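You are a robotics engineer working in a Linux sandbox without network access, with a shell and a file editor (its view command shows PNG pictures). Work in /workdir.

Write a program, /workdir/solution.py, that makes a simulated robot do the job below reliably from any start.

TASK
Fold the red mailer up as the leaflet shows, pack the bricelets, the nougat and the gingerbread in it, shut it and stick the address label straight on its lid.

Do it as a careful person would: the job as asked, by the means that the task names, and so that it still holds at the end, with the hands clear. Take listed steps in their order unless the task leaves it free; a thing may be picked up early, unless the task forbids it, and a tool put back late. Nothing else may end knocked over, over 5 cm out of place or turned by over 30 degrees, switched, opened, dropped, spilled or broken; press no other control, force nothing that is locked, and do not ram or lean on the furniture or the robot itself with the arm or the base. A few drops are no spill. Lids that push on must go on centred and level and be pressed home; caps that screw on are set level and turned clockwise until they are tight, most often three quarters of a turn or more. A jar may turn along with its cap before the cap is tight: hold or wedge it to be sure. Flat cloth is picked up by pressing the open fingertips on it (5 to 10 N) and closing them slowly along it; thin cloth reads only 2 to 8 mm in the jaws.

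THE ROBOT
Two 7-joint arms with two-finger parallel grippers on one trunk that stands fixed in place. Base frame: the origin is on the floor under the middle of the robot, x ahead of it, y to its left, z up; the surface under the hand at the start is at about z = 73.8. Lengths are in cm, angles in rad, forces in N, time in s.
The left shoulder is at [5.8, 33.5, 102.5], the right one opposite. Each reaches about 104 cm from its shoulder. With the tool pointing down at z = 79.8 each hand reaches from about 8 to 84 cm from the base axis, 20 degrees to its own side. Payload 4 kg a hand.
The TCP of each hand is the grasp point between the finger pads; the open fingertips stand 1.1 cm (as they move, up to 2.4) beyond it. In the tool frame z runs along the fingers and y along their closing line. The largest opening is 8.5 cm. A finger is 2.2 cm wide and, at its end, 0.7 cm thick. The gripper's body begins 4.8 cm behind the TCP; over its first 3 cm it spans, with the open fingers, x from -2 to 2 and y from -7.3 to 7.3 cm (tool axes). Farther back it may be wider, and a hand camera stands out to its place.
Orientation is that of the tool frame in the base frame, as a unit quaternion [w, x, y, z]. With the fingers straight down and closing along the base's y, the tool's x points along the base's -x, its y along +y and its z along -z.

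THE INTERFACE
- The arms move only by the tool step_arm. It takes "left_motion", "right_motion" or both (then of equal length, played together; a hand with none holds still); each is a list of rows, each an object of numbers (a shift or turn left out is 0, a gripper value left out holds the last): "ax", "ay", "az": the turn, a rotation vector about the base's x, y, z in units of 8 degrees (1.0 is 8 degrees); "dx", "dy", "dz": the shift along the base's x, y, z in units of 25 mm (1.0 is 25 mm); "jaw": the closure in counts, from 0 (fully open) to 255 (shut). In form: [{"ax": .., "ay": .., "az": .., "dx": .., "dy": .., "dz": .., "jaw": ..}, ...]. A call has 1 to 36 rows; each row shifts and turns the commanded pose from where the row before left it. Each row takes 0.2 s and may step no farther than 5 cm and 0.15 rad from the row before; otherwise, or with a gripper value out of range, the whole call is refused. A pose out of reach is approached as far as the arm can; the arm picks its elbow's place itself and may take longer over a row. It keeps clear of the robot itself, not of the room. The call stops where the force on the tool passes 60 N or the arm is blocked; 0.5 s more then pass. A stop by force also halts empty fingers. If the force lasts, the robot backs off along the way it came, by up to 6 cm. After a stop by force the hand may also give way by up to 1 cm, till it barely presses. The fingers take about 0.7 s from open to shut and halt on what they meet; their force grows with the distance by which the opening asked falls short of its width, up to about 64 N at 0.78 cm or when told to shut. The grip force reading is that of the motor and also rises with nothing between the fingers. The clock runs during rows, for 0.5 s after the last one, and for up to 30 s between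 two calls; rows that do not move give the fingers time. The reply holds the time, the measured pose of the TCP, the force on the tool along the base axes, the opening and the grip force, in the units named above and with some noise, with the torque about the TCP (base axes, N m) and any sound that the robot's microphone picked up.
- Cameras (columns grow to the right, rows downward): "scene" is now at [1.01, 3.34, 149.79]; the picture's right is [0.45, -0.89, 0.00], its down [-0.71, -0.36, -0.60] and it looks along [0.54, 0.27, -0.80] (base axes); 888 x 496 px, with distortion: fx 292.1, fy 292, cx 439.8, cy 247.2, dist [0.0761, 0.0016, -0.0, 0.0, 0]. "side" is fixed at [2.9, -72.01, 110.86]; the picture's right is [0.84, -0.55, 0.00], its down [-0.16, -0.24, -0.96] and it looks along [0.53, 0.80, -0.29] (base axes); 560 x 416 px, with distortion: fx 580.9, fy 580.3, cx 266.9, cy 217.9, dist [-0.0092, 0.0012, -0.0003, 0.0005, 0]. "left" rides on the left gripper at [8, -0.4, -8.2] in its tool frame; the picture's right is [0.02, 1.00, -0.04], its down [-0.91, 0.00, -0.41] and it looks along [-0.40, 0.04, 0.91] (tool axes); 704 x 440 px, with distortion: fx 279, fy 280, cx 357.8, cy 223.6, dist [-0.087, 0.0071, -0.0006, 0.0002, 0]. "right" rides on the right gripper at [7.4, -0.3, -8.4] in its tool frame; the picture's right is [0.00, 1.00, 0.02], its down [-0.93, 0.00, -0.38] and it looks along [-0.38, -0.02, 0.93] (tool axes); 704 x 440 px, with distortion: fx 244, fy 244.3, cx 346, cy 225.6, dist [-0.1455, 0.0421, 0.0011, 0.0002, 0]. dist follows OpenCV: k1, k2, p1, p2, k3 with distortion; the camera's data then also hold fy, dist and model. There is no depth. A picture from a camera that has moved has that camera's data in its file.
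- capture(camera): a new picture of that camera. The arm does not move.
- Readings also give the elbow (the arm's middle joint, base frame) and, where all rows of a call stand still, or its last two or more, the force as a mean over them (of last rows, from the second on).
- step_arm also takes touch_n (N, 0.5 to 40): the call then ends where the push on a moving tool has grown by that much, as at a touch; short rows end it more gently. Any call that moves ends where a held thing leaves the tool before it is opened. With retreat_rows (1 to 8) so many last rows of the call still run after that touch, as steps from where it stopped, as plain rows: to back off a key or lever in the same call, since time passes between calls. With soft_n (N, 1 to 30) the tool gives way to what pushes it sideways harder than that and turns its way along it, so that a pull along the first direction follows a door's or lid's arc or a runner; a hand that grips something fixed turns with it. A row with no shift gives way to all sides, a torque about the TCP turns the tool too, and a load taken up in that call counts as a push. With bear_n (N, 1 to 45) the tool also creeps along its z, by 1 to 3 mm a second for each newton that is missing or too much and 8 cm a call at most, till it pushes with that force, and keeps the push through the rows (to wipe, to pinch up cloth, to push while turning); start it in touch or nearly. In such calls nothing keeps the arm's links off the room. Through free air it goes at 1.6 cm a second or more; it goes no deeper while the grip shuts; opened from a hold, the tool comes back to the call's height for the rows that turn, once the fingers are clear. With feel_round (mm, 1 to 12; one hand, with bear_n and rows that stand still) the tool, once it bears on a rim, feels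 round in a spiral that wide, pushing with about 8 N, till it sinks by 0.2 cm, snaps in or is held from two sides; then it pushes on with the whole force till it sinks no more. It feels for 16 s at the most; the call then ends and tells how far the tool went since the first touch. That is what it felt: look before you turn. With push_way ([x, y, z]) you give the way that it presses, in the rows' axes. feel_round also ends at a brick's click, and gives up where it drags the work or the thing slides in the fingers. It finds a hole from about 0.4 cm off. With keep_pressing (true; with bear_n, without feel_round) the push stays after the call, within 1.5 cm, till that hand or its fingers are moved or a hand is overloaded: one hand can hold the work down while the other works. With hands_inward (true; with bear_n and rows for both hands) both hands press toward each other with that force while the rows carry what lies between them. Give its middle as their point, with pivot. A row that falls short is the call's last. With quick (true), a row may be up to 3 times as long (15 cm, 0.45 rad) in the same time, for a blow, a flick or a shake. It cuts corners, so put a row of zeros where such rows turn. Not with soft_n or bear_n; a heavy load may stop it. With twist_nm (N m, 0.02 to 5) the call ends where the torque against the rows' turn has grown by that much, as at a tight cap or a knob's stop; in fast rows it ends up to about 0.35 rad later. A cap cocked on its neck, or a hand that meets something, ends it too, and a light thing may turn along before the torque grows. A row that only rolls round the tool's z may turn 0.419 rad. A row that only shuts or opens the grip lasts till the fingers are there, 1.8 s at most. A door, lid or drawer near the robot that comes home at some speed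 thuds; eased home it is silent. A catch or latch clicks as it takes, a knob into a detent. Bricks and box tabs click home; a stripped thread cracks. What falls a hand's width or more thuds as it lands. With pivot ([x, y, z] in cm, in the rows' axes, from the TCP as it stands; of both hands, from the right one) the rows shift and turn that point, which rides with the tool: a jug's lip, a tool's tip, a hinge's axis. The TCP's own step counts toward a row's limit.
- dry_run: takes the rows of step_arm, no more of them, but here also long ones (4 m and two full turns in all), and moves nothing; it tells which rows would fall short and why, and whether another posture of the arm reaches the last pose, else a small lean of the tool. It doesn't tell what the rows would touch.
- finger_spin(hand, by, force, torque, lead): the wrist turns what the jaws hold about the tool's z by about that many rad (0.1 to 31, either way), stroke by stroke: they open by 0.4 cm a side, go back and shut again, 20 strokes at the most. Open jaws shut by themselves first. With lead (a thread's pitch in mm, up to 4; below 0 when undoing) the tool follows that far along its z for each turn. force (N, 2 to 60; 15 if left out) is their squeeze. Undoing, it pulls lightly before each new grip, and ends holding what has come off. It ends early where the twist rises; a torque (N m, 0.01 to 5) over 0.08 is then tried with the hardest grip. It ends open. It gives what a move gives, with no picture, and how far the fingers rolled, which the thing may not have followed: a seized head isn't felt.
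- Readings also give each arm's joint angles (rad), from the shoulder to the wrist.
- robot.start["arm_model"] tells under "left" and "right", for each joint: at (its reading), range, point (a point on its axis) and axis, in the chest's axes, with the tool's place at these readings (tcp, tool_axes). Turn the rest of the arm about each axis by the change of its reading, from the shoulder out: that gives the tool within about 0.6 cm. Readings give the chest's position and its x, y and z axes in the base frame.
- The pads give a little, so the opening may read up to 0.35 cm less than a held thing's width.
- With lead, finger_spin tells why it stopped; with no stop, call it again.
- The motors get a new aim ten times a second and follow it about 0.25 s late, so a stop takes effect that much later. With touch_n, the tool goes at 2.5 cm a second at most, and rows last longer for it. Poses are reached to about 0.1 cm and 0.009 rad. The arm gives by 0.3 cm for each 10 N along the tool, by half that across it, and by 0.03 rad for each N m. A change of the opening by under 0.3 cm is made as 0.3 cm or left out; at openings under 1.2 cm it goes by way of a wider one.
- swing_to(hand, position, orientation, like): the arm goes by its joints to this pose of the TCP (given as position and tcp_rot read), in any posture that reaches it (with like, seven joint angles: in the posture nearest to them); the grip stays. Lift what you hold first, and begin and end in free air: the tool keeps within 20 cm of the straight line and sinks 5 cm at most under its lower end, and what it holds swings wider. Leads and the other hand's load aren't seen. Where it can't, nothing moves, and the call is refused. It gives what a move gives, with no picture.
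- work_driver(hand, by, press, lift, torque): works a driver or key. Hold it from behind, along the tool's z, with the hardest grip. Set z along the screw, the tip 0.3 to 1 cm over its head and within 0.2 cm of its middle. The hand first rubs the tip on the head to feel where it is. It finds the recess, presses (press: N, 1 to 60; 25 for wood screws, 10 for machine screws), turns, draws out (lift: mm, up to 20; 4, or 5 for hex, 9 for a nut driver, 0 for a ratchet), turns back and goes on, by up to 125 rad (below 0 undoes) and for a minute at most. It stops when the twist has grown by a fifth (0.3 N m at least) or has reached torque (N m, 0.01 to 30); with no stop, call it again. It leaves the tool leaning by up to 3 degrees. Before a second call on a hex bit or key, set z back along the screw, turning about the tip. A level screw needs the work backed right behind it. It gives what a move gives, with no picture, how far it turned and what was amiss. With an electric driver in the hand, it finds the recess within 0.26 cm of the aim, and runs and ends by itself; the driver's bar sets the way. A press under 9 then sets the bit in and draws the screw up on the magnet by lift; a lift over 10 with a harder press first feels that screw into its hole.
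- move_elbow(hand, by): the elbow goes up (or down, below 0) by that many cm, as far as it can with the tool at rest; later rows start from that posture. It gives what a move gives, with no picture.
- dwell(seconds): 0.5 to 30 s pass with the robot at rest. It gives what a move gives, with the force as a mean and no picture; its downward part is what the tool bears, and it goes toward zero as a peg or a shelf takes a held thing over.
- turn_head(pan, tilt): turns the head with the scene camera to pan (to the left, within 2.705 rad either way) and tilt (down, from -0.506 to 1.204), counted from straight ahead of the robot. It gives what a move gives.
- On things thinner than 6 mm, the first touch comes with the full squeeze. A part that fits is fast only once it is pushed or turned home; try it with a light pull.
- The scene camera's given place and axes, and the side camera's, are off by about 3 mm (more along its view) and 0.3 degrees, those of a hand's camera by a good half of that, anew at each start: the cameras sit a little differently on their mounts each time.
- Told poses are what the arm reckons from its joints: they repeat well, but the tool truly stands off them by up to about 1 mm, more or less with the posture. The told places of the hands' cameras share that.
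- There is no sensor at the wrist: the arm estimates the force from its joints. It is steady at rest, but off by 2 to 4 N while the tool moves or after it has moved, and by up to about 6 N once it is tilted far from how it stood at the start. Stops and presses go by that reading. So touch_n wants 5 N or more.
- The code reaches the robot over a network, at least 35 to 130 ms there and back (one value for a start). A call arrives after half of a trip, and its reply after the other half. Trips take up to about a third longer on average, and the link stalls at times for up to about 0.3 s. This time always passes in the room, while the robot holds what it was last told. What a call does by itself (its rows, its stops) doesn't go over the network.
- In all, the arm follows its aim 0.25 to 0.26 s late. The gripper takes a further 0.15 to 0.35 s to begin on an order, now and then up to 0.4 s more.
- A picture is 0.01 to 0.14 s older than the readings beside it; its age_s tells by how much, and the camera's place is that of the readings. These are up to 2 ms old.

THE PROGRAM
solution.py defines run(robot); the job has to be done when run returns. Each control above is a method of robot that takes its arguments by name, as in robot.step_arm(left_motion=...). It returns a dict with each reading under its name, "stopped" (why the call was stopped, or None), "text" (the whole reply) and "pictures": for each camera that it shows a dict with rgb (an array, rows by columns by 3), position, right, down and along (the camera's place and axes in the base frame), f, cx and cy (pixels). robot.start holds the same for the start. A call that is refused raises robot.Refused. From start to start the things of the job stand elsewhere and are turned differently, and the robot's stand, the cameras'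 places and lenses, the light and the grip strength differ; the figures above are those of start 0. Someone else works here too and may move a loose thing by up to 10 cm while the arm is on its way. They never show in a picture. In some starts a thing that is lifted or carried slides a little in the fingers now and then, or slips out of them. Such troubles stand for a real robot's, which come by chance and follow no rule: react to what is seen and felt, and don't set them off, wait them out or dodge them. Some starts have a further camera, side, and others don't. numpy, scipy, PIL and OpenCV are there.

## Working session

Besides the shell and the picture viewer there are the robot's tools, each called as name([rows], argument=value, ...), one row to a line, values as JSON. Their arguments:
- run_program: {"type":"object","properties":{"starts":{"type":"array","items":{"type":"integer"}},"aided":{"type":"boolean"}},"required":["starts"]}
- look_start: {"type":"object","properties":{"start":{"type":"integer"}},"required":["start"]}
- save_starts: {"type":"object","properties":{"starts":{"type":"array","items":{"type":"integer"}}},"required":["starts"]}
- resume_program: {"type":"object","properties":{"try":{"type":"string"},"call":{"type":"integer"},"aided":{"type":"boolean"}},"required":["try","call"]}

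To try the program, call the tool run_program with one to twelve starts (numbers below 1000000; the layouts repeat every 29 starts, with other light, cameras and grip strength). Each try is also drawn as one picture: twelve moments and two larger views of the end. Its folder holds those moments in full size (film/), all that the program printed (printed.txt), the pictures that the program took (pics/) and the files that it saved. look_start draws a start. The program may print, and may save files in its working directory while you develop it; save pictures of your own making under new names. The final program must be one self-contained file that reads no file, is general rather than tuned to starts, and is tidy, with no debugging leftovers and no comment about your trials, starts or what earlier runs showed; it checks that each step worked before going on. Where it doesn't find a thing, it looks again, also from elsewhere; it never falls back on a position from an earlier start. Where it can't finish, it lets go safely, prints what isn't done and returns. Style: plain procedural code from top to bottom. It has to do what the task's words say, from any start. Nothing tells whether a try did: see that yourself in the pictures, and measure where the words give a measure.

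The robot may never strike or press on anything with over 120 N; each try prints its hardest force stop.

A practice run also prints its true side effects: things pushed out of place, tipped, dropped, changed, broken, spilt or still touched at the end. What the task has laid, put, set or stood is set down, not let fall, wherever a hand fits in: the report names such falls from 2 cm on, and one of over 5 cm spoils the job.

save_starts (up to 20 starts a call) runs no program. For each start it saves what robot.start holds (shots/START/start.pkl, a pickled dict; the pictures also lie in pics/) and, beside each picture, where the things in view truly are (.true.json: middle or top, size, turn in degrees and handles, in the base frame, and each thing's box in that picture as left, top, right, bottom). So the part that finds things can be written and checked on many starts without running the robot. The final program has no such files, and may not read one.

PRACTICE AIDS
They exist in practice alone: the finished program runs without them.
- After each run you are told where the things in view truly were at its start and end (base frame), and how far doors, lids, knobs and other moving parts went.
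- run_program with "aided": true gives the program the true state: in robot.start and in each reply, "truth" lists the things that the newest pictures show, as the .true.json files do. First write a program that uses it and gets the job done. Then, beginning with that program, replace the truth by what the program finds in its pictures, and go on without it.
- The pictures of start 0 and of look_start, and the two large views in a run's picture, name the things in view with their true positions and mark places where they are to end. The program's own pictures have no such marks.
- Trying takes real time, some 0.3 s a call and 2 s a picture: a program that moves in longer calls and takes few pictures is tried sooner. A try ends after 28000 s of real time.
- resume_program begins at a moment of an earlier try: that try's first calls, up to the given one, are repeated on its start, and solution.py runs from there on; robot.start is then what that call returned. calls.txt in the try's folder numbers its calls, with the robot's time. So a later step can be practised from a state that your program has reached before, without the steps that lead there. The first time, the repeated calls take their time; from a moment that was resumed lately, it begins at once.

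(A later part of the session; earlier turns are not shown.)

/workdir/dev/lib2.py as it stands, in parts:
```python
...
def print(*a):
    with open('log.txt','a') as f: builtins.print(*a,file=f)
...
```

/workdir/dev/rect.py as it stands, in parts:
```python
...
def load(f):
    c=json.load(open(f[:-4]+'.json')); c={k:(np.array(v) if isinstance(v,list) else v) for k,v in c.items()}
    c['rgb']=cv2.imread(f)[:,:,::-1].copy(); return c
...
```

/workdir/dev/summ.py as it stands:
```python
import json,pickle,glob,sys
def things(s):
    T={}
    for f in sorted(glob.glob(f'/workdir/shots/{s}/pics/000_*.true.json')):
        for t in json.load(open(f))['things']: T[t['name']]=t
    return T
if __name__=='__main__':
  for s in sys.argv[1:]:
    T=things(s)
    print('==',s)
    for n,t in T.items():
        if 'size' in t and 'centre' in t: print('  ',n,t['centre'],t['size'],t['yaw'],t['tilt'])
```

View /tmp/a.png

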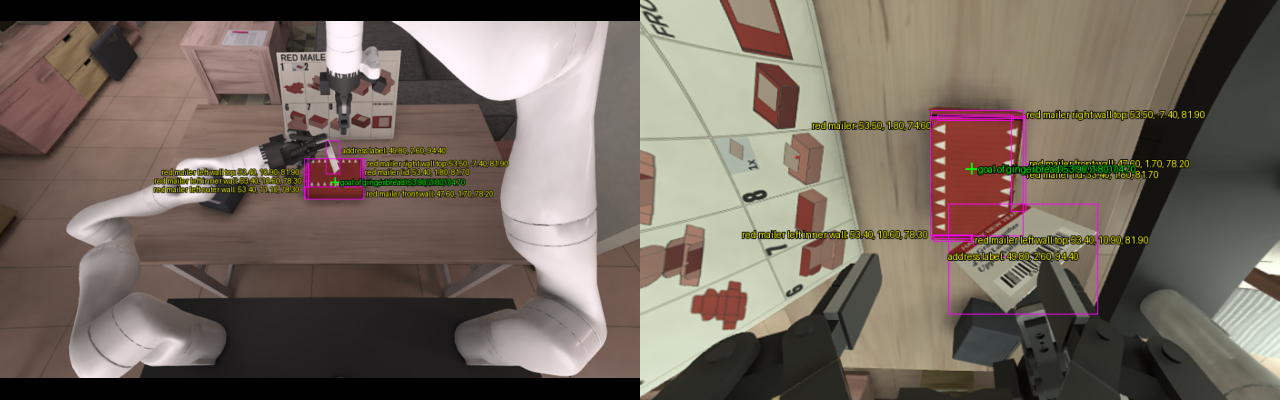

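```bash
cd /workdir && for s in 14 17; do grep -B2 -m1 'TEXT.*reach' runs/059_start$s/log.txt | cut -c1-420; grep '=places' runs/059_start$s/log.txt; done; wc -l dev/*.py; cat dev/fake2.py; sed -n '1,70p' dev/fake.py
```

```text
#98 press:213 R(6.0 28.9 0.7) g0.00/35.7 F(4 -8 21) | (-0.1 0.1 0.1) 0 t0 fw=89
#99 crease_back:1047 L(-5.1 17.3 11.0) g0.20/39.2 F(1 3 9) | (-0.2 10.8 3.7) 0 t145 bw=143 fw=-31 low=-4
!TEXT left hand out of reach, approached as far as the arm can: row 26 (row 26: joint 4 at its end (1 is at the shoulder); short by 0.8 cm and 0.035 rad) [0.415, 1.428, -0.908, 0.03, 0.342, 1.885, 1.035] [-0.536, 1.237, -1.019, 1.365, 0.688, 0.724, 1.117]
=places x=42.42 y=-12.22 z=74.56 yaw=-97.0 x=51.36 y=-13.32 z=74.56 yaw=-90.0
#73 leave_front:1007 L(-8.1 -5.5 12.4) g4.02/0.1 F(-0 1 1) | (0.1 0.2 0.2) -0 t0 fw=36
#74 set_back:1075 L(-15.2 -4.1 12.7) g1.56/0.1 F(-0 -0 2) | (0.1 0.2 0.2) -0 t0 
!TEXT left hand out of reach, approached as far as the arm can: row 8 (row 8: joint 1, 7 at its end (1 is at the shoulder); short by 0.9 cm and 0.087 rad) [-3.061, -0.538, -2.957, 1.85, -0.805, 1.0, 3.06] [-0.55, 1.196, -1.22, 1.71, 1.077, 0.986, 2.178]
=places x=36.52 y=-0.13 z=74.83 yaw=-90.5 x=53.00 y=-0.27 z=74.83 yaw=-90.0
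   20 dev/col.py
   14 dev/ed.py
   93 dev/fake.py
   67 dev/fake2.py
   39 dev/h.py
   13 dev/lat.py
   31 dev/lib0.py
   89 dev/lib1.py
  101 dev/lib2.py
   13 dev/lock.py
   14 dev/mont.py
    9 dev/rect.py
    2 dev/run.py
   43 dev/st1.py
   62 dev/st2.py
   86 dev/st3.py
   12 dev/summ.py
   22 dev/x_exp.py
   12 dev/x_label.py
  742 total
"""kinematics-only run of the whole program with stubbed seeing: python3 dev/fake2.py starts..."""
exec(open('/workdir/dev/h.py').read())
import fake
class F(fake.Fake):
    def reply(s,text=''):
        r=super().reply(text)
        for h in s.arm: r[h+'_grip_force']=10; r[h+'_finger_gap']=max(r[h+'_finger_gap'],s.mingap)
        return r
    def where(s):
        f=sys._getframe(2)
        while f.f_code.co_name in ('move','go','wait','swing'): f=f.f_back
        return f'{f.f_code.co_name}:{f.f_lineno}'
    def swing_to(s,hand,position,orientation,like=None):
        w,x,y,z=orientation; R=Rotation.from_quat([x,y,z,w]).as_matrix(); a=s.arm[hand]
        q,e,er=a.ik(vec(*position),R,np.array(like or [-1.24,1.19,-0.21,1.67,-0.91,1.6,-1.92]),100); a.q=q; s.cmd[hand]=a.fk(q)[:2]
        if e>0.2: print('   swing short',s.where(),e,q)
        return s.reply()
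    def step_arm(s,left_motion=None,right_motion=None,**kw):
        M={h:m for h,m in (('left',left_motion),('right',right_motion)) if m}; msg={}; cm=9; far=0; near=99
        for i in range(len(next(iter(M.values())))):
            for h,m in M.items():
                w=m[i]; p,R=s.cmd[h]; d=np.array([w[k] for k in ('dx','dy','dz')])*2.5; rv=np.radians([8*w[k] for k in ('ax','ay','az')])
                assert np.linalg.norm(d)<=5 and np.linalg.norm(rv)<=0.15,s.where()
                s.cmd[h]=(p+d,Rotation.from_rotvec(rv).as_matrix()@R); a=s.arm[h]; a.q,ep,er=a.ik(*s.cmd[h]); s.gap[h]=8.51*(1-w['jaw']/255)
                if ep>0.2 or er>0.02: msg[h]=f'{h} SHORT {ep:.1f}cm {er:.2f}rad q={np.round(a.q,2)}'
                elif h not in msg and (a.q[3]<0.3 or np.minimum(a.q-a.lim[:,0],a.lim[:,1]-a.q).min()<0.06): msg[h]=f'{h} marginal q={np.round(a.q,2)}'
            if i%3==0 or i==len(m)-1:
                c=s.clear()
                if c<1.5 and c<cm: cm=c; msg['c']=f'arms close {c:.1f}'
                P=local(s.feeder,np.vstack(s.pts)); P=P[(abs(P[:,0])<6)&(abs(P[:,1]-4.65)<5.9)]
                if len(P) and P[:,2].min()<0.3: msg['f']=f'FEEDER {P[:,2].min():.1f}'
                P=local(state.edge,np.vstack(s.pts))
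                if ((P[:,1]>47+0.3*P[:,2])&(P[:,2]<30)&(abs(P[:,0])<28)).any(): msg['l']='LEAFLET'
            s.t+=0.2
        s.t+=0.6
        if msg: print('  ',s.where(),*msg.values())
        r=s.reply()
        if kw.get('touch_n')==8: r['stopped']='stopped in row 28 x'
        return r
EDGE={0:(26.3,4),1:(37,4.5),2:(35.5,6),3:(29.6,4.5),4:(26.7,-5),5:(33.4,4),6:(44.7,-4.5),7:(39.3,3.5),8:(27.5,4.5),9:(41.8,-6.5),10:(44.5,3.5),11:(28.2,3.5)}
_roll,_bring,_aside,_cal=roll_in,bring,set_aside,calibrate
def P(n,**k):
    t=T[n]; return dict(x=t['centre'][0],y=t['centre'][1],z=t['foot_top_z'][0],yaw=t['yaw'],length=t['size'][0],width=t['size'][1],fit=1,**k)
def look(*c): return [None]*len(c)
def find_blank(v): return P('red mailer')
def find_edge(v,b): return state.edge
def spot_label(v): p=P('address label'); return {**p,**dict(zip('xyz',placed(p,(0,-BAND/2,0))))}
def measure_label(v,g,*a): return dict(g,fit=1)
def spot_carton(n,v): return C[n]
def measure_carton(n,v,g): return g
def match_outline(v,c,sh,g,*a): return dict(g,fit=1)
def calibrate(): _cal(); state.box=P('red mailer'); state.table=state.box['z']
def locate(creases=None,hands=(),others=({},),**k):
    state.box.update(others[0])
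    for k in creases or {}: state.box.setdefault(k,0)
    f=sys._getframe(1)
    if f.f_code.co_name=='bring': state.box.update(f.f_locals['goal'])
    if f.f_code.co_name=='stand_back_wall': state.box['back']=70 if f.f_locals['v']==6.4 else 84
    work_at(state.box); return 0
def roll_in(s): R.mingap=0.65; r=_roll(s); R.mingap=0.19; return r
def set_aside(n,spot): print('   aside',n,vec(spot['x']-C[n]['x'],spot['y']-C[n]['y']),spot['yaw']); C[n]=spot; _aside(n,spot)
import os
if os.path.exists('/workdir/dev/fake_more.py'): exec(open('/workdir/dev/fake_more.py').read())
for s in map(int,sys.argv[1:]):
    print('==',s); R=F(s); R.mingap=0.19; T=R.T; C={n:P(n) for n in CARTONS}; R.feeder=spot_label(0); m=P('red mailer')
    state.edge=dict(x=EDGE[s][0]-m['y']*np.tan(np.radians(EDGE[s][1])),y=m['y'],z=m['z'],yaw=EDGE[s][1]-90,fit=1)
    run(R); print('   ',show(state.overhang),'|',show(state.bench),'t',round(R.t),getattr(state,'heading',0))
"""Kinematics-only stand-in for the robot: python3 dev/fake.py start [file]"""
import numpy as np, pickle, sys, json, runpy, os
sys.path.insert(0,'/workdir/dev')
from scipy.spatial.transform import Rotation as Rot
from summ import things
def rod(a,t):
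    K=np.array([[0,-a[2],a[1]],[a[2],0,-a[0]],[-a[1],a[0],0]]); return np.eye(3)+np.sin(t)*K+(1-np.cos(t))*K@K
class Arm:
    def __init__(s,m,chest):
        s.at=np.array(m['at']); s.lim=np.array(m['range']); s.pt=np.array(m['point'])+chest; s.ax=np.array(m['axis']); s.ax/=np.linalg.norm(s.ax,axis=1)[:,None]
        s.tcp=np.array(m['tcp'])+chest; s.R0=Rot.from_matrix(np.array(m['tool_axes']).T).as_matrix(); s.q=s.at.copy()
    def fk(s,q):
        R=np.eye(3); t=np.zeros(3); P=[];A=[]
        for i in range(7):
            P.append(R@s.pt[i]+t); A.append(R@s.ax[i]); Ri=rod(s.ax[i],q[i]-s.at[i]); t=t+R@(s.pt[i]-Ri@s.pt[i]); R=R@Ri
        return R@s.tcp+t,R@s.R0,np.array(P),np.array(A)
    def ik(s,p,R,q=None,n=40):
        q=(s.q if q is None else q).copy()
        for it in range(n):
            p0,R0,P,A=s.fk(q); e=np.r_[(p-p0)/30,Rot.from_matrix(R@R0.T).as_rotvec()]
            if np.linalg.norm(e)<1e-4: break
            J=np.vstack([np.cross(A,p0-P).T/30,A.T]); free=np.ones(7)
            for k in range(3):
                Jf=J*free; dq=Jf.T@np.linalg.solve(Jf@Jf.T+1e-3*np.eye(6),e)
                bad=((q<=s.lim[:,0]+1e-6)&(dq<0))|((q>=s.lim[:,1]-1e-6)&(dq>0))
                if not bad.any(): break
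                free[bad]=0
            q=np.clip(q+dq*min(1,0.3/max(1e-9,abs(dq).max())),s.lim[:,0],s.lim[:,1])
        return q,np.linalg.norm(e[:3])*30,np.linalg.norm(e[3:])
def segdist(a,b,c,d):
    t=np.linspace(0,1,12)[:,None]; return np.linalg.norm((a+(b-a)*t)[:,None]-(c+(d-c)*t)[None],axis=2).min()
from scipy.spatial import cKDTree
from functools import lru_cache
def boxpts(x,y,z,d=0.8):
    g=np.stack(np.meshgrid(*[np.linspace(a,b,int(abs(b-a)/d)+2) for a,b in (x,y,z)],indexing='ij'),-1); m=np.ones(g.shape[:3],bool); m[1:-1,1:-1,1:-1]=False
    return g[m]
def tube(a,b,r,d=1.2):
    a=np.array(a,float);b=np.array(b,float); n=(b-a)/np.linalg.norm(b-a); e=np.cross(n,[0.3,0.5,0.81]); e/=np.linalg.norm(e); f=np.cross(n,e)
    t=np.linspace(0,6.283,int(6.3*r/d)+1)[:-1,None]
    return (np.linspace(a,b,int(np.linalg.norm(b-a)/d)+2)[:,None]+r*(np.cos(t)*e+np.sin(t)*f)).reshape(-1,3)
@lru_cache(None)
def handpts(g):
    t=1.1+np.sqrt(5.75**2-(3.7-(8.54-g)/2)**2)-4.4; y=g/2; k=g/8.5
    a=np.array([y+2.3,t-4.9]); b=np.array([5.6+1.1*min(1,2*k),-6.3-2.3*k]); c=np.array([y+0.7,t-4.4]); e=np.array([1.3,-7.7])
    F=[boxpts((-1.1,1.1),(y,y+0.7),(t-3.75,t),0.5),boxpts((-.7,.7),(y+.7,y+1.35),(t-3.75,t-0.5),0.5),boxpts((-1.4,1.4),(y,y+2.9),(t-5.3,t-4.1))]
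    for w in np.linspace(0,1,7):
        p=a+(b-a)*w; F.append(tube((-1.8,*p),(1.8,*p),0.7,0.8)); p=c+(e-c)*w; F.append(tube((-2,*p),(2,*p),0.6,0.8))
    F=np.vstack(F)
    return np.vstack([F,F*[1,-1,1],boxpts((-1.5,1.5),(-2.3,2.3),(-7,-4.8)),boxpts((-1.5,1.5),(-4.2,4.2),(-10.3,-7)),tube((0,0,-10.3),(0,0,-16),3.8),tube((0,0,-16),(0,0,-35),4.6),
      boxpts((-5.7,-3),(-2,2),(-12.3,-8.4)),boxpts((6.5,10.3),(-1.5,1.5),(-11.6,-8.3)),boxpts((3.8,7),(-.6,.6),(-12.8,-10.5)),boxpts((3.8,9),(-4.6,4.6),(-18,-14))])
class Fake:
    class Refused(Exception): pass
    def __init__(s,n):
        s.start=pickle.load(open(f'/workdir/shots/{n}/start.pkl','rb')); s.T=things(n); s.start['truth']=list(s.T.values())
        s.arm={h:Arm(s.start['arm_model'][h],np.array(s.start['chest position'])) for h in ('left','right')}
        s.cmd={h:a.fk(a.q)[:2] for h,a in s.arm.items()}; s.gap={'left':8.51,'right':8.51}; s.t=0; s.n=0
    def reply(s,text=''):
        r=dict(stopped=None,text=text or 'taken',t=round(s.t,1),truth=s.start['truth'],pictures={})
        for h,a in s.arm.items():
            p,R,P,A=a.fk(a.q); q=Rot.from_matrix(R).as_quat()
            r.update({h+'_position':list(p),h+'_tcp_rot':[q[3],*q[:3]],h+'_contact_force':[0,0,0],h+'_torque':[0,0,0],h+'_finger_gap':s.gap[h],h+'_grip_force':0,h+'_joint angles':np.round(a.q,3).tolist(),h+'_elbow':list(P[3])})
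        return r
    def clear(s):
        L=[]
        for h,a in s.arm.items():
            p,R,P,A=a.fk(a.q); L.append(np.vstack([p+handpts(round(s.gap[h]*2)/2)@R.T,tube(P[1],P[3],4.8,2.5),tube(P[3],P[5],4.6,2.5)]))
        s.pts=L
        return cKDTree(L[0]).query(L[1],distance_upper_bound=4)[0].min()
    def step_arm(s,left_motion=None,right_motion=None,**kw):
        M={h:m for h,m in (('left',left_motion),('right',right_motion)) if m}; s.n+=1; msg={}; cm=9
```

```bash
cd /workdir && head -4 runs/059_start17/joints.txt; for d in runs/05[0489]_start*; do echo -n "${d#runs/} "; sed -n '1p;3p' $d/joints.txt | awk '{for(i=3;i<=16;i++) if(NR==1||i<6||(i>9&&i<13)) printf "%.1f ",$i; printf "| "}'; echo; done | sort -t t -k3 -n | head -30; python3 - <<'E'
import pickle,numpy as np
d=pickle.load(open('/workdir/shots/0/start.pkl','rb'))
np.set_printoptions(precision=2,suppress=True,linewidth=200)
m=d['arm_model']['left']; print(m.keys()); print(np.array(m['range']).T)
E
```

```text
1 survey 0.052 0.6 -0.679 1.225 0.365 1.438 2.449 -0.77 0.609 -1.466 1.557 0.607 1.52 2.435
2 swing_home -0.63 0.579 -1.215 1.405 0.536 1.522 2.588 -0.77 0.609 -1.466 1.557 0.607 1.52 2.435
3 swing_home -0.628 0.579 -1.213 1.403 0.536 1.524 2.588 -0.63 0.579 -1.22 1.407 0.541 1.522 2.585
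5 calibrate -0.311 0.506 -1.187 1.6 0.48 1.36 2.206 -0.248 0.525 -1.173 1.574 0.494 1.372 2.166
050_start2 0.3 0.4 -0.4 1.3 0.1 1.5 2.5 -0.9 0.6 -1.5 1.6 0.6 1.5 2.5 | -0.6 0.6 -1.2 -0.6 0.6 -1.2 | 
050_start5 -0.2 0.5 -0.9 1.3 0.4 1.5 2.5 -0.6 0.7 -1.2 1.5 0.7 1.4 2.5 | -0.6 0.6 -1.2 -0.6 0.6 -1.3 | 
050_start6 0.0 0.4 -0.7 1.5 0.2 1.4 2.4 -0.6 0.5 -1.2 1.5 0.5 1.5 2.5 | -0.6 0.6 -1.2 -0.6 0.6 -1.2 | 
050_start7 0.3 0.4 -0.4 1.4 0.1 1.5 2.5 -0.6 0.6 -1.3 1.5 0.5 1.5 2.5 | -0.6 0.6 -1.2 -0.6 0.6 -1.3 | 
050_start8 0.4 0.5 -0.4 1.4 0.2 1.3 2.4 0.3 0.3 0.9 1.5 -0.3 1.5 -2.5 | -0.6 0.6 -1.2 -0.6 0.6 -1.2 | 
050_start9 0.4 0.5 -0.4 1.4 0.2 1.3 2.4 0.1 0.7 0.8 1.3 -0.5 1.4 -2.5 | -0.6 0.6 -1.2 -0.6 0.6 -1.2 | 
059_start12 0.3 0.4 -0.4 1.3 0.1 1.4 2.5 0.5 0.5 1.1 1.5 -0.4 1.4 -2.5 | -0.6 0.6 -1.2 -0.6 0.6 -1.2 | 
059_start13 0.4 0.5 -0.3 1.4 0.2 1.2 2.4 0.7 0.6 1.2 1.6 -0.5 1.4 -2.6 | -0.6 0.6 -1.2 -0.6 0.6 -1.2 | 
059_start14 0.8 0.5 -0.2 1.4 0.1 1.2 2.2 0.1 0.4 0.8 1.4 -0.3 1.4 -2.5 | -0.6 0.6 -1.2 -0.6 0.6 -1.2 | 
059_start15 0.5 0.4 -0.4 1.6 0.2 1.2 2.2 0.0 0.6 0.7 1.3 -0.4 1.4 -2.4 | -0.6 0.6 -1.2 -0.6 0.6 -1.2 | 
059_start16 0.1 0.3 -0.5 1.5 0.2 1.4 2.5 -0.4 0.6 -1.1 1.5 0.5 1.4 2.4 | -0.6 0.6 -1.2 -0.6 0.6 -1.2 | 
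059_start17 0.1 0.6 -0.7 1.2 0.4 1.4 2.4 -0.8 0.6 -1.5 1.6 0.6 1.5 2.4 | -0.6 0.6 -1.2 -0.6 0.6 -1.2 | 
059_start18 -0.1 0.5 -0.7 1.3 0.3 1.4 2.5 -0.6 0.6 -1.3 1.5 0.5 1.5 2.5 | -0.6 0.6 -1.2 -0.6 0.6 -1.3 | 
054_start31 0.4 0.4 -0.3 1.2 0.1 1.5 2.5 0.9 0.4 1.4 1.6 -0.4 1.5 -2.6 | -0.6 0.6 -1.2 -0.6 0.6 -1.2 | 
054_start32 -0.2 0.5 -0.7 1.5 0.3 1.3 2.6 -0.3 0.5 -0.8 1.5 0.4 1.3 2.5 | -0.6 0.6 -1.2 -0.6 0.6 -1.2 | 
054_start34 -0.2 0.5 -0.7 1.5 0.4 1.2 2.6 -0.3 0.3 -1.0 1.6 0.3 1.4 2.5 | -0.6 0.6 -1.2 -0.6 0.6 -1.2 | 
054_start35 -0.1 0.5 -0.7 1.3 0.4 1.4 2.5 -0.7 0.6 -1.3 1.5 0.6 1.5 2.5 | -0.6 0.6 -1.2 -0.7 0.6 -1.3 | 
054_start36 -0.2 0.5 -0.8 1.4 0.4 1.3 2.5 -0.6 0.6 -1.3 1.5 0.6 1.5 2.4 | -0.6 0.6 -1.2 -0.7 0.6 -1.3 | 
054_start37 0.4 0.6 -0.3 0.9 0.2 1.7 2.5 0.1 0.6 0.8 1.3 -0.4 1.4 -2.4 | -0.6 0.6 -1.2 -0.6 0.6 -1.2 | 
054_start39 0.1 0.3 -0.6 1.4 0.2 1.5 2.5 -0.3 0.5 -0.9 1.5 0.4 1.3 2.5 | -0.6 0.6 -1.2 -0.6 0.6 -1.2 | 
054_start40 0.4 0.5 -0.4 1.4 0.2 1.3 2.4 -0.8 0.6 -1.4 1.4 0.6 1.6 2.6 | -0.6 0.6 -1.2 -0.6 0.6 -1.2 | 
058_start58 -0.4 0.4 -0.8 1.6 0.3 1.3 2.7 -0.1 0.4 -0.7 1.5 0.2 1.4 2.5 | -0.6 0.6 -1.2 -0.6 0.6 -1.2 | 
058_start59 0.0 0.6 -0.6 1.3 0.3 1.3 2.5 -0.9 0.5 -1.5 1.5 0.5 1.6 2.6 | -0.6 0.6 -1.2 -0.6 0.6 -1.2 | 
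058_start60 0.7 0.3 -0.1 1.5 0.0 1.3 2.4 0.7 0.4 1.3 1.4 -0.4 1.6 -2.6 | -0.6 0.6 -1.2 -0.6 0.6 -1.2 | 
058_start62 0.5 0.7 -0.2 0.8 0.1 1.7 2.5 0.5 0.6 1.1 1.6 -0.6 1.3 -2.4 | -0.6 0.6 -1.2 -0.6 0.6 -1.2 | 
058_start64 0.1 0.3 -0.6 1.4 0.2 1.5 2.5 0.7 0.6 1.2 1.5 -0.5 1.4 -2.6 | -0.6 0.6 -1.2 -0.6 0.6 -1.2 | 
058_start66 0.4 0.5 -0.3 1.4 0.1 1.3 2.4 0.3 0.3 0.9 1.6 -0.2 1.3 -2.5 | -0.6 0.6 -1.2 -0.6 0.6 -1.2 | 
058_start67 0.1 0.6 -0.6 1.2 0.3 1.4 2.5 2.0 -0.6 1.4 1.6 0.6 1.6 2.5 | -0.6 0.6 -1.2 -0.6 0.6 -1.2 | 
059_start67 0.1 0.6 -0.6 1.2 0.3 1.4 2.5 2.0 -0.6 1.4 1.6 0.6 1.6 2.5 | -0.6 0.6 -1.2 -0.6 0.6 -1.2 | 
058_start69 0.1 0.6 -0.6 1.3 0.4 1.4 2.5 -0.7 0.6 -1.2 1.5 0.6 1.5 2.6 | -0.6 0.6 -1.2 -0.6 0.6 -1.2 | 
dict_keys(['at', 'range', 'point', 'axis', 'slides', 'tcp', 'tool_axes'])
[[-3.05 -2.2  -3.05  0.03 -3.05 -2.04 -3.05]
 [ 3.05  2.2   3.05  2.53  3.05  2.04  3.05]]
```

```bash
cd /workdir && ls -la . src dev && wc -l src/*.py && cat src/a_base.py
```

```text
.:
total 124
drwxr-xr-x   9 agent agent  4096 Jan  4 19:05 .
drwxr-xr-x  22 root  root   4096 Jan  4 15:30 ..
drwxr-xr-x   2 agent agent  4096 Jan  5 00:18 dev
drwxr-xr-x   2 agent agent  4096 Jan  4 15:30 pics
drwxr-xr-x 116 agent agent  4096 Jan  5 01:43 runs
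drwxr-xr-x  14 agent agent  4096 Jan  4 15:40 shots
-rw-r--r--   1 agent agent 72032 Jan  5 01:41 solution.py
drwxr-xr-x   2 agent agent  4096 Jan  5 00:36 src
drwxr-xr-x   3 agent agent  4096 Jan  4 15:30 start0
drwxr-xr-x   2 agent agent  4096 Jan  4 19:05 v

dev:
total 124
drwxr-xr-x 2 agent agent 4096 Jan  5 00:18 .
drwxr-xr-x 9 agent agent 4096 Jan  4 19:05 ..
-rwxr-xr-x 1 agent agent   99 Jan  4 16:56 B
-rwxr-xr-x 1 agent agent   60 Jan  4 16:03 L
-rw-r--r-- 1 agent agent 1254 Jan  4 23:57 col.py
-rw-r--r-- 1 agent agent  563 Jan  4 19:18 ed.py
-rw-r--r-- 1 agent agent 6045 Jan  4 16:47 fake.py
-rw-r--r-- 1 agent agent 4279 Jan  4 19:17 fake2.py
-rwxr-xr-x 1 agent agent  717 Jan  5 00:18 grips
-rw-r--r-- 1 agent agent 2577 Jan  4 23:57 h.py
-rw-r--r-- 1 agent agent  606 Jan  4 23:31 lat.py
-rwxr-xr-x 1 agent agent  372 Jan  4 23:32 lg
-rw-r--r-- 1 agent agent 1307 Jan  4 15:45 lib0.py
-rw-r--r-- 1 agent agent 4578 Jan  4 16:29 lib1.py
-rw-r--r-- 1 agent agent 5865 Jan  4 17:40 lib2.py
-rw-r--r-- 1 agent agent  758 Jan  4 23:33 lock.py
-rwxr-xr-x 1 agent agent  868 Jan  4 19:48 mk
-rw-r--r-- 1 agent agent  642 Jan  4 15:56 mont.py
-rw-r--r-- 1 agent agent  528 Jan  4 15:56 rect.py
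-rw-r--r-- 1 agent agent   79 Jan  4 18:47 run.py
-rw-r--r-- 1 agent agent 2535 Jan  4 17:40 st1.py
-rw-r--r-- 1 agent agent 3802 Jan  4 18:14 st2.py
-rw-r--r-- 1 agent agent 6478 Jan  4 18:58 st3.py
-rw-r--r-- 1 agent agent  410 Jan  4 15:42 summ.py
-rw-r--r-- 1 agent agent 1238 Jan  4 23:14 x_exp.py
-rw-r--r-- 1 agent agent  548 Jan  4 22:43 x_label.py

src:
total 96
drwxr-xr-x 2 agent agent  4096 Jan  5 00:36 .
drwxr-xr-x 9 agent agent  4096 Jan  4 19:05 ..
-rw-r--r-- 1 agent agent  7918 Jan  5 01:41 a_base.py
-rw-r--r-- 1 agent agent 13288 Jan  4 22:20 b_vision.py
-rw-r--r-- 1 agent agent  5246 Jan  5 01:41 c_find.py
-rw-r--r-- 1 agent agent  7707 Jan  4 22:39 d_prep.py
-rw-r--r-- 1 agent agent  6833 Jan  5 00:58 e_cartons.py
-rw-r--r-- 1 agent agent 13852 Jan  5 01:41 f_fold.py
-rw-r--r-- 1 agent agent  6312 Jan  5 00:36 g_lid.py
-rw-r--r-- 1 agent agent  4044 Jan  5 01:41 h_label.py
-rw-r--r-- 1 agent agent  1816 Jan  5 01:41 y_run.py
-rw-r--r-- 1 agent agent  4812 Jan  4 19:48 z_dev.py
  237 src/a_base.py
  280 src/b_vision.py
  103 src/c_find.py
  156 src/d_prep.py
  161 src/e_cartons.py
  319 src/f_fold.py
  127 src/g_lid.py
   96 src/h_label.py
   42 src/y_run.py
   70 src/z_dev.py
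 1591 total
"""Folds the red mailer, packs three cartons into it, shuts it and labels it.

Lengths are in cm and angles in degrees. Most motions are written in the frame of the thing in
work: u to its right, v away from the robot, z up. A side is -1 for left and 1 for right, and names
the hand on that side as well. A waypoint is (TCP position, tool axes, jaw opening) in the base frame.
"""
from types import SimpleNamespace

import cv2
import numpy as np
from scipy.ndimage import gaussian_filter1d, map_coordinates
from scipy.spatial.transform import Rotation

X, Y, UP = np.eye(3)
LEFT, RIGHT = SIDES = (-1, 1)
HAND = {LEFT: "left", RIGHT: "right"}
OPEN = 8.5
CARD = 0.19
ELBOW_OUT = [-0.6, 0.55, -1.25, 1.45, 0.5, 1.5, 2.5]

state = SimpleNamespace()


class Trouble(Exception):
    """A step did not work."""


# ---------------------------------------------------------------- geometry

def vec(*values):
    return np.array(values, float)


def unit(v):
    return np.asarray(v, float) / np.linalg.norm(v, axis=-1, keepdims=True)


def sin(angle):
    return np.sin(np.radians(angle))


def cos(angle):
    return np.cos(np.radians(angle))


def bearing(v):
    return np.degrees(np.arctan2(v[1], v[0]))


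def wrap(angle, period=360):
    return (angle + period / 2) % period - period / 2


def span(first, last, step):
    return np.linspace(first, last, int(np.ceil(abs(last - first) / step)) + 1)


def turn(axis, angle):
    return cv2.Rodrigues(unit(axis) * np.radians(angle))[0]


def frame(z, x):
    z = unit(z)
    x = unit(vec(*x) - z * (z @ x))
    return np.stack([x, np.cross(z, x), z], 1)


def down(camera, lean_u=0.0, lean_v=0.0):
    """Tool axes pointing down, the camera at that angle from +v toward +u, the wrist leaning by these slopes."""
    return frame((-lean_u, -lean_v, -1), (sin(camera), cos(camera), 0))


def finger_length(opening):
    """How far the fingertips stand beyond the TCP."""
    return np.sqrt(5.75 ** 2 - (opening / 2 - 0.57) ** 2) - 3.3


def work_at(place):
    """Makes a thing's place the frame of the motions that follow."""
    state.origin = vec(place["x"], place["y"], place["z"])
    state.axes = turn(UP, place["yaw"])


def at(point, tool, opening=0.0, finger=0):
    """The waypoint that puts the fingertips at a point; with finger +-1, the inner edge of that fingertip."""
    tcp = vec(*point) - tool[:, 2] * finger_length(opening) - finger * tool[:, 1] * opening / 2
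    return state.origin + state.axes @ tcp, state.axes @ tool, opening


# ---------------------------------------------------------------- motion

def read(reply):
    state.readings.update(reply)
    state.clicks += reply["text"].count("click")
    return reply


def pose(side):
    w, x, y, z = state.readings[HAND[side] + "_tcp_rot"]
    return vec(*state.readings[HAND[side] + "_position"]), Rotation.from_quat([x, y, z, w]).as_matrix()


def gap(side):
    return state.readings[HAND[side] + "_finger_gap"]


def grip_force(side):
    return state.readings[HAND[side] + "_grip_force"]


def force(side):
    return vec(*state.readings[HAND[side] + "_contact_force"])


def shoulder(side):
    return vec(*state.readings["chest position"]) + vec(5.8, -side * 33.5, 0)


def leeway(side, waypoint):
    """How far the wrist stays within the arm's reach."""
    distance = np.linalg.norm(waypoint[0] - 31 * waypoint[1][:, 2] - shoulder(side))
    return min(distance - 25, 73 - distance)


def fingertips(side):
    tcp, tool = pose(side)
    return state.axes.T @ (tcp + tool[:, 2] * finger_length(gap(side)) - state.origin)


def here(side, shift=(0, 0, 0), opening=None):
    tcp, tool, asked = state.aim[side]
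    return tcp + state.axes @ vec(*shift), tool, asked if opening is None else opening


def wait(seconds):
    read(state.robot.dwell(seconds=seconds))


def turn_between(a, b):
    return Rotation.from_matrix(b[1] @ a[1].T).as_rotvec()


def blend(side, a, b, part):
    """A waypoint between two others; the wrist rolls the way round that its joint range allows."""
    leans, rolls = [], []
    for _, tool, _ in (a, b):
        across = np.cross(-UP, tool[:, 2])
        size = np.linalg.norm(across)
        leans.append(across / max(size, 1e-9) * np.arctan2(size, -tool[2, 2]))
        roll = bearing(cv2.Rodrigues(-leans[-1])[0] @ tool[:, 0])
        rolls.append(wrap(roll - 45 * side) + 45 * side)
    roll = rolls[0] + (rolls[1] - rolls[0]) * part
    lean = cv2.Rodrigues(leans[0] + (leans[1] - leans[0]) * part)[0]
    return a[0] + (b[0] - a[0]) * part, lean @ frame(-UP, (cos(roll), sin(roll), 0)), a[2] + (b[2] - a[2]) * part


def row(a, b):
    values = [*(b[0] - a[0]) / 2.5, *np.degrees(turn_between(a, b)) / 8, np.clip(255 * (1 - b[2] / OPEN), 0, 255)]
    return dict(zip(("dx", "dy", "dz", "ax", "ay", "az", "jaw"), map(float, values)))


def move(paths, step=4.0, turn_step=0.13, **options):
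    """Leads one or both hands through their waypoints. Tells whether a touch ended it."""
    ways = {side: [state.aim[side]] for side in paths}
    for goals in zip(*paths.values()):
        count = 1
        for side, goal in zip(paths, goals):
            last = ways[side][-1]
            rates = [turn_between(blend(side, last, goal, f), blend(side, last, goal, f + 0.1)) for f in (0, 0.45, 0.9)]
            count = max(count, np.linalg.norm(goal[0] - last[0]) / step,
                        10 * np.linalg.norm(rates, axis=1).max() / turn_step)
        for side, goal in zip(paths, goals):
            last = ways[side][-1]
            ways[side] += [blend(side, last, goal, f) for f in span(0, 1, 1 / count)[1:]]
    done, total = 0, len(ways[next(iter(paths))]) - 1
    while done < total:
        count = min(36, total - done)
        rows = {}
        for side, way in ways.items():
            points = [state.aim[side]] + way[done + 1:done + 1 + count]
            rows[HAND[side] + "_motion"] = [row(a, b) for a, b in zip(points, points[1:])]
        reply = read(state.robot.step_arm(**rows, **options))
        stop, short = reply["stopped"], "out of reach" in reply["text"]
        if stop:
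            count = min([count] + [int(word) for word in stop.split() if word.isdigit()][:1])
        done += max(count, 1)
        for side, way in ways.items():
            tcp, tool, opening = way[done]
            if stop or short:
                tcp, tool = pose(side)
            elif np.linalg.norm(force(side)) < 4:
                tcp = (tcp + pose(side)[0]) / 2
            state.aim[side] = tcp, tool, opening
        if short:
            raise Trouble("a pose is out of reach")
        if stop and "left the tool" not in stop:
            if "touch_n" in options:
                return True
            raise Trouble("the arm was " + stop)
    return False


def go(side, *way, **options):
    return move({side: way}, **options)


def press(side, newtons):
    """Lowers a hand that is about to touch until it bears with that force."""
    for _ in range(10):
        missing = newtons - force(side)[2]
        if missing < 3:
            return
        go(side, here(side, (0, 0, -missing / 30)), step=0.5)
    raise Trouble("the hand finds nothing to press on")


def swing(side, waypoint, **options):
    """Goes to a waypoint by the joints."""
    x, y, z, w = map(float, Rotation.from_matrix(waypoint[1]).as_quat())
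    read(state.robot.swing_to(hand=HAND[side], position=waypoint[0].tolist(), orientation=[w, x, y, z], **options))
    state.aim[side] = (*pose(side), state.aim[side][2])


def home(side):
    """Where a hand hides nothing on the table from the head's camera."""
    return vec(50, -side * 30, state.table + 32), frame(-UP, -X), OPEN


def swing_home(side):
    """Takes an arm home in its usual posture, if need be by way of another one."""
    try:
        swing(side, home(side), like=ELBOW_OUT)
    except state.robot.Refused:
        swing(side, home(side))
        swing(side, home(side), like=ELBOW_OUT)
```

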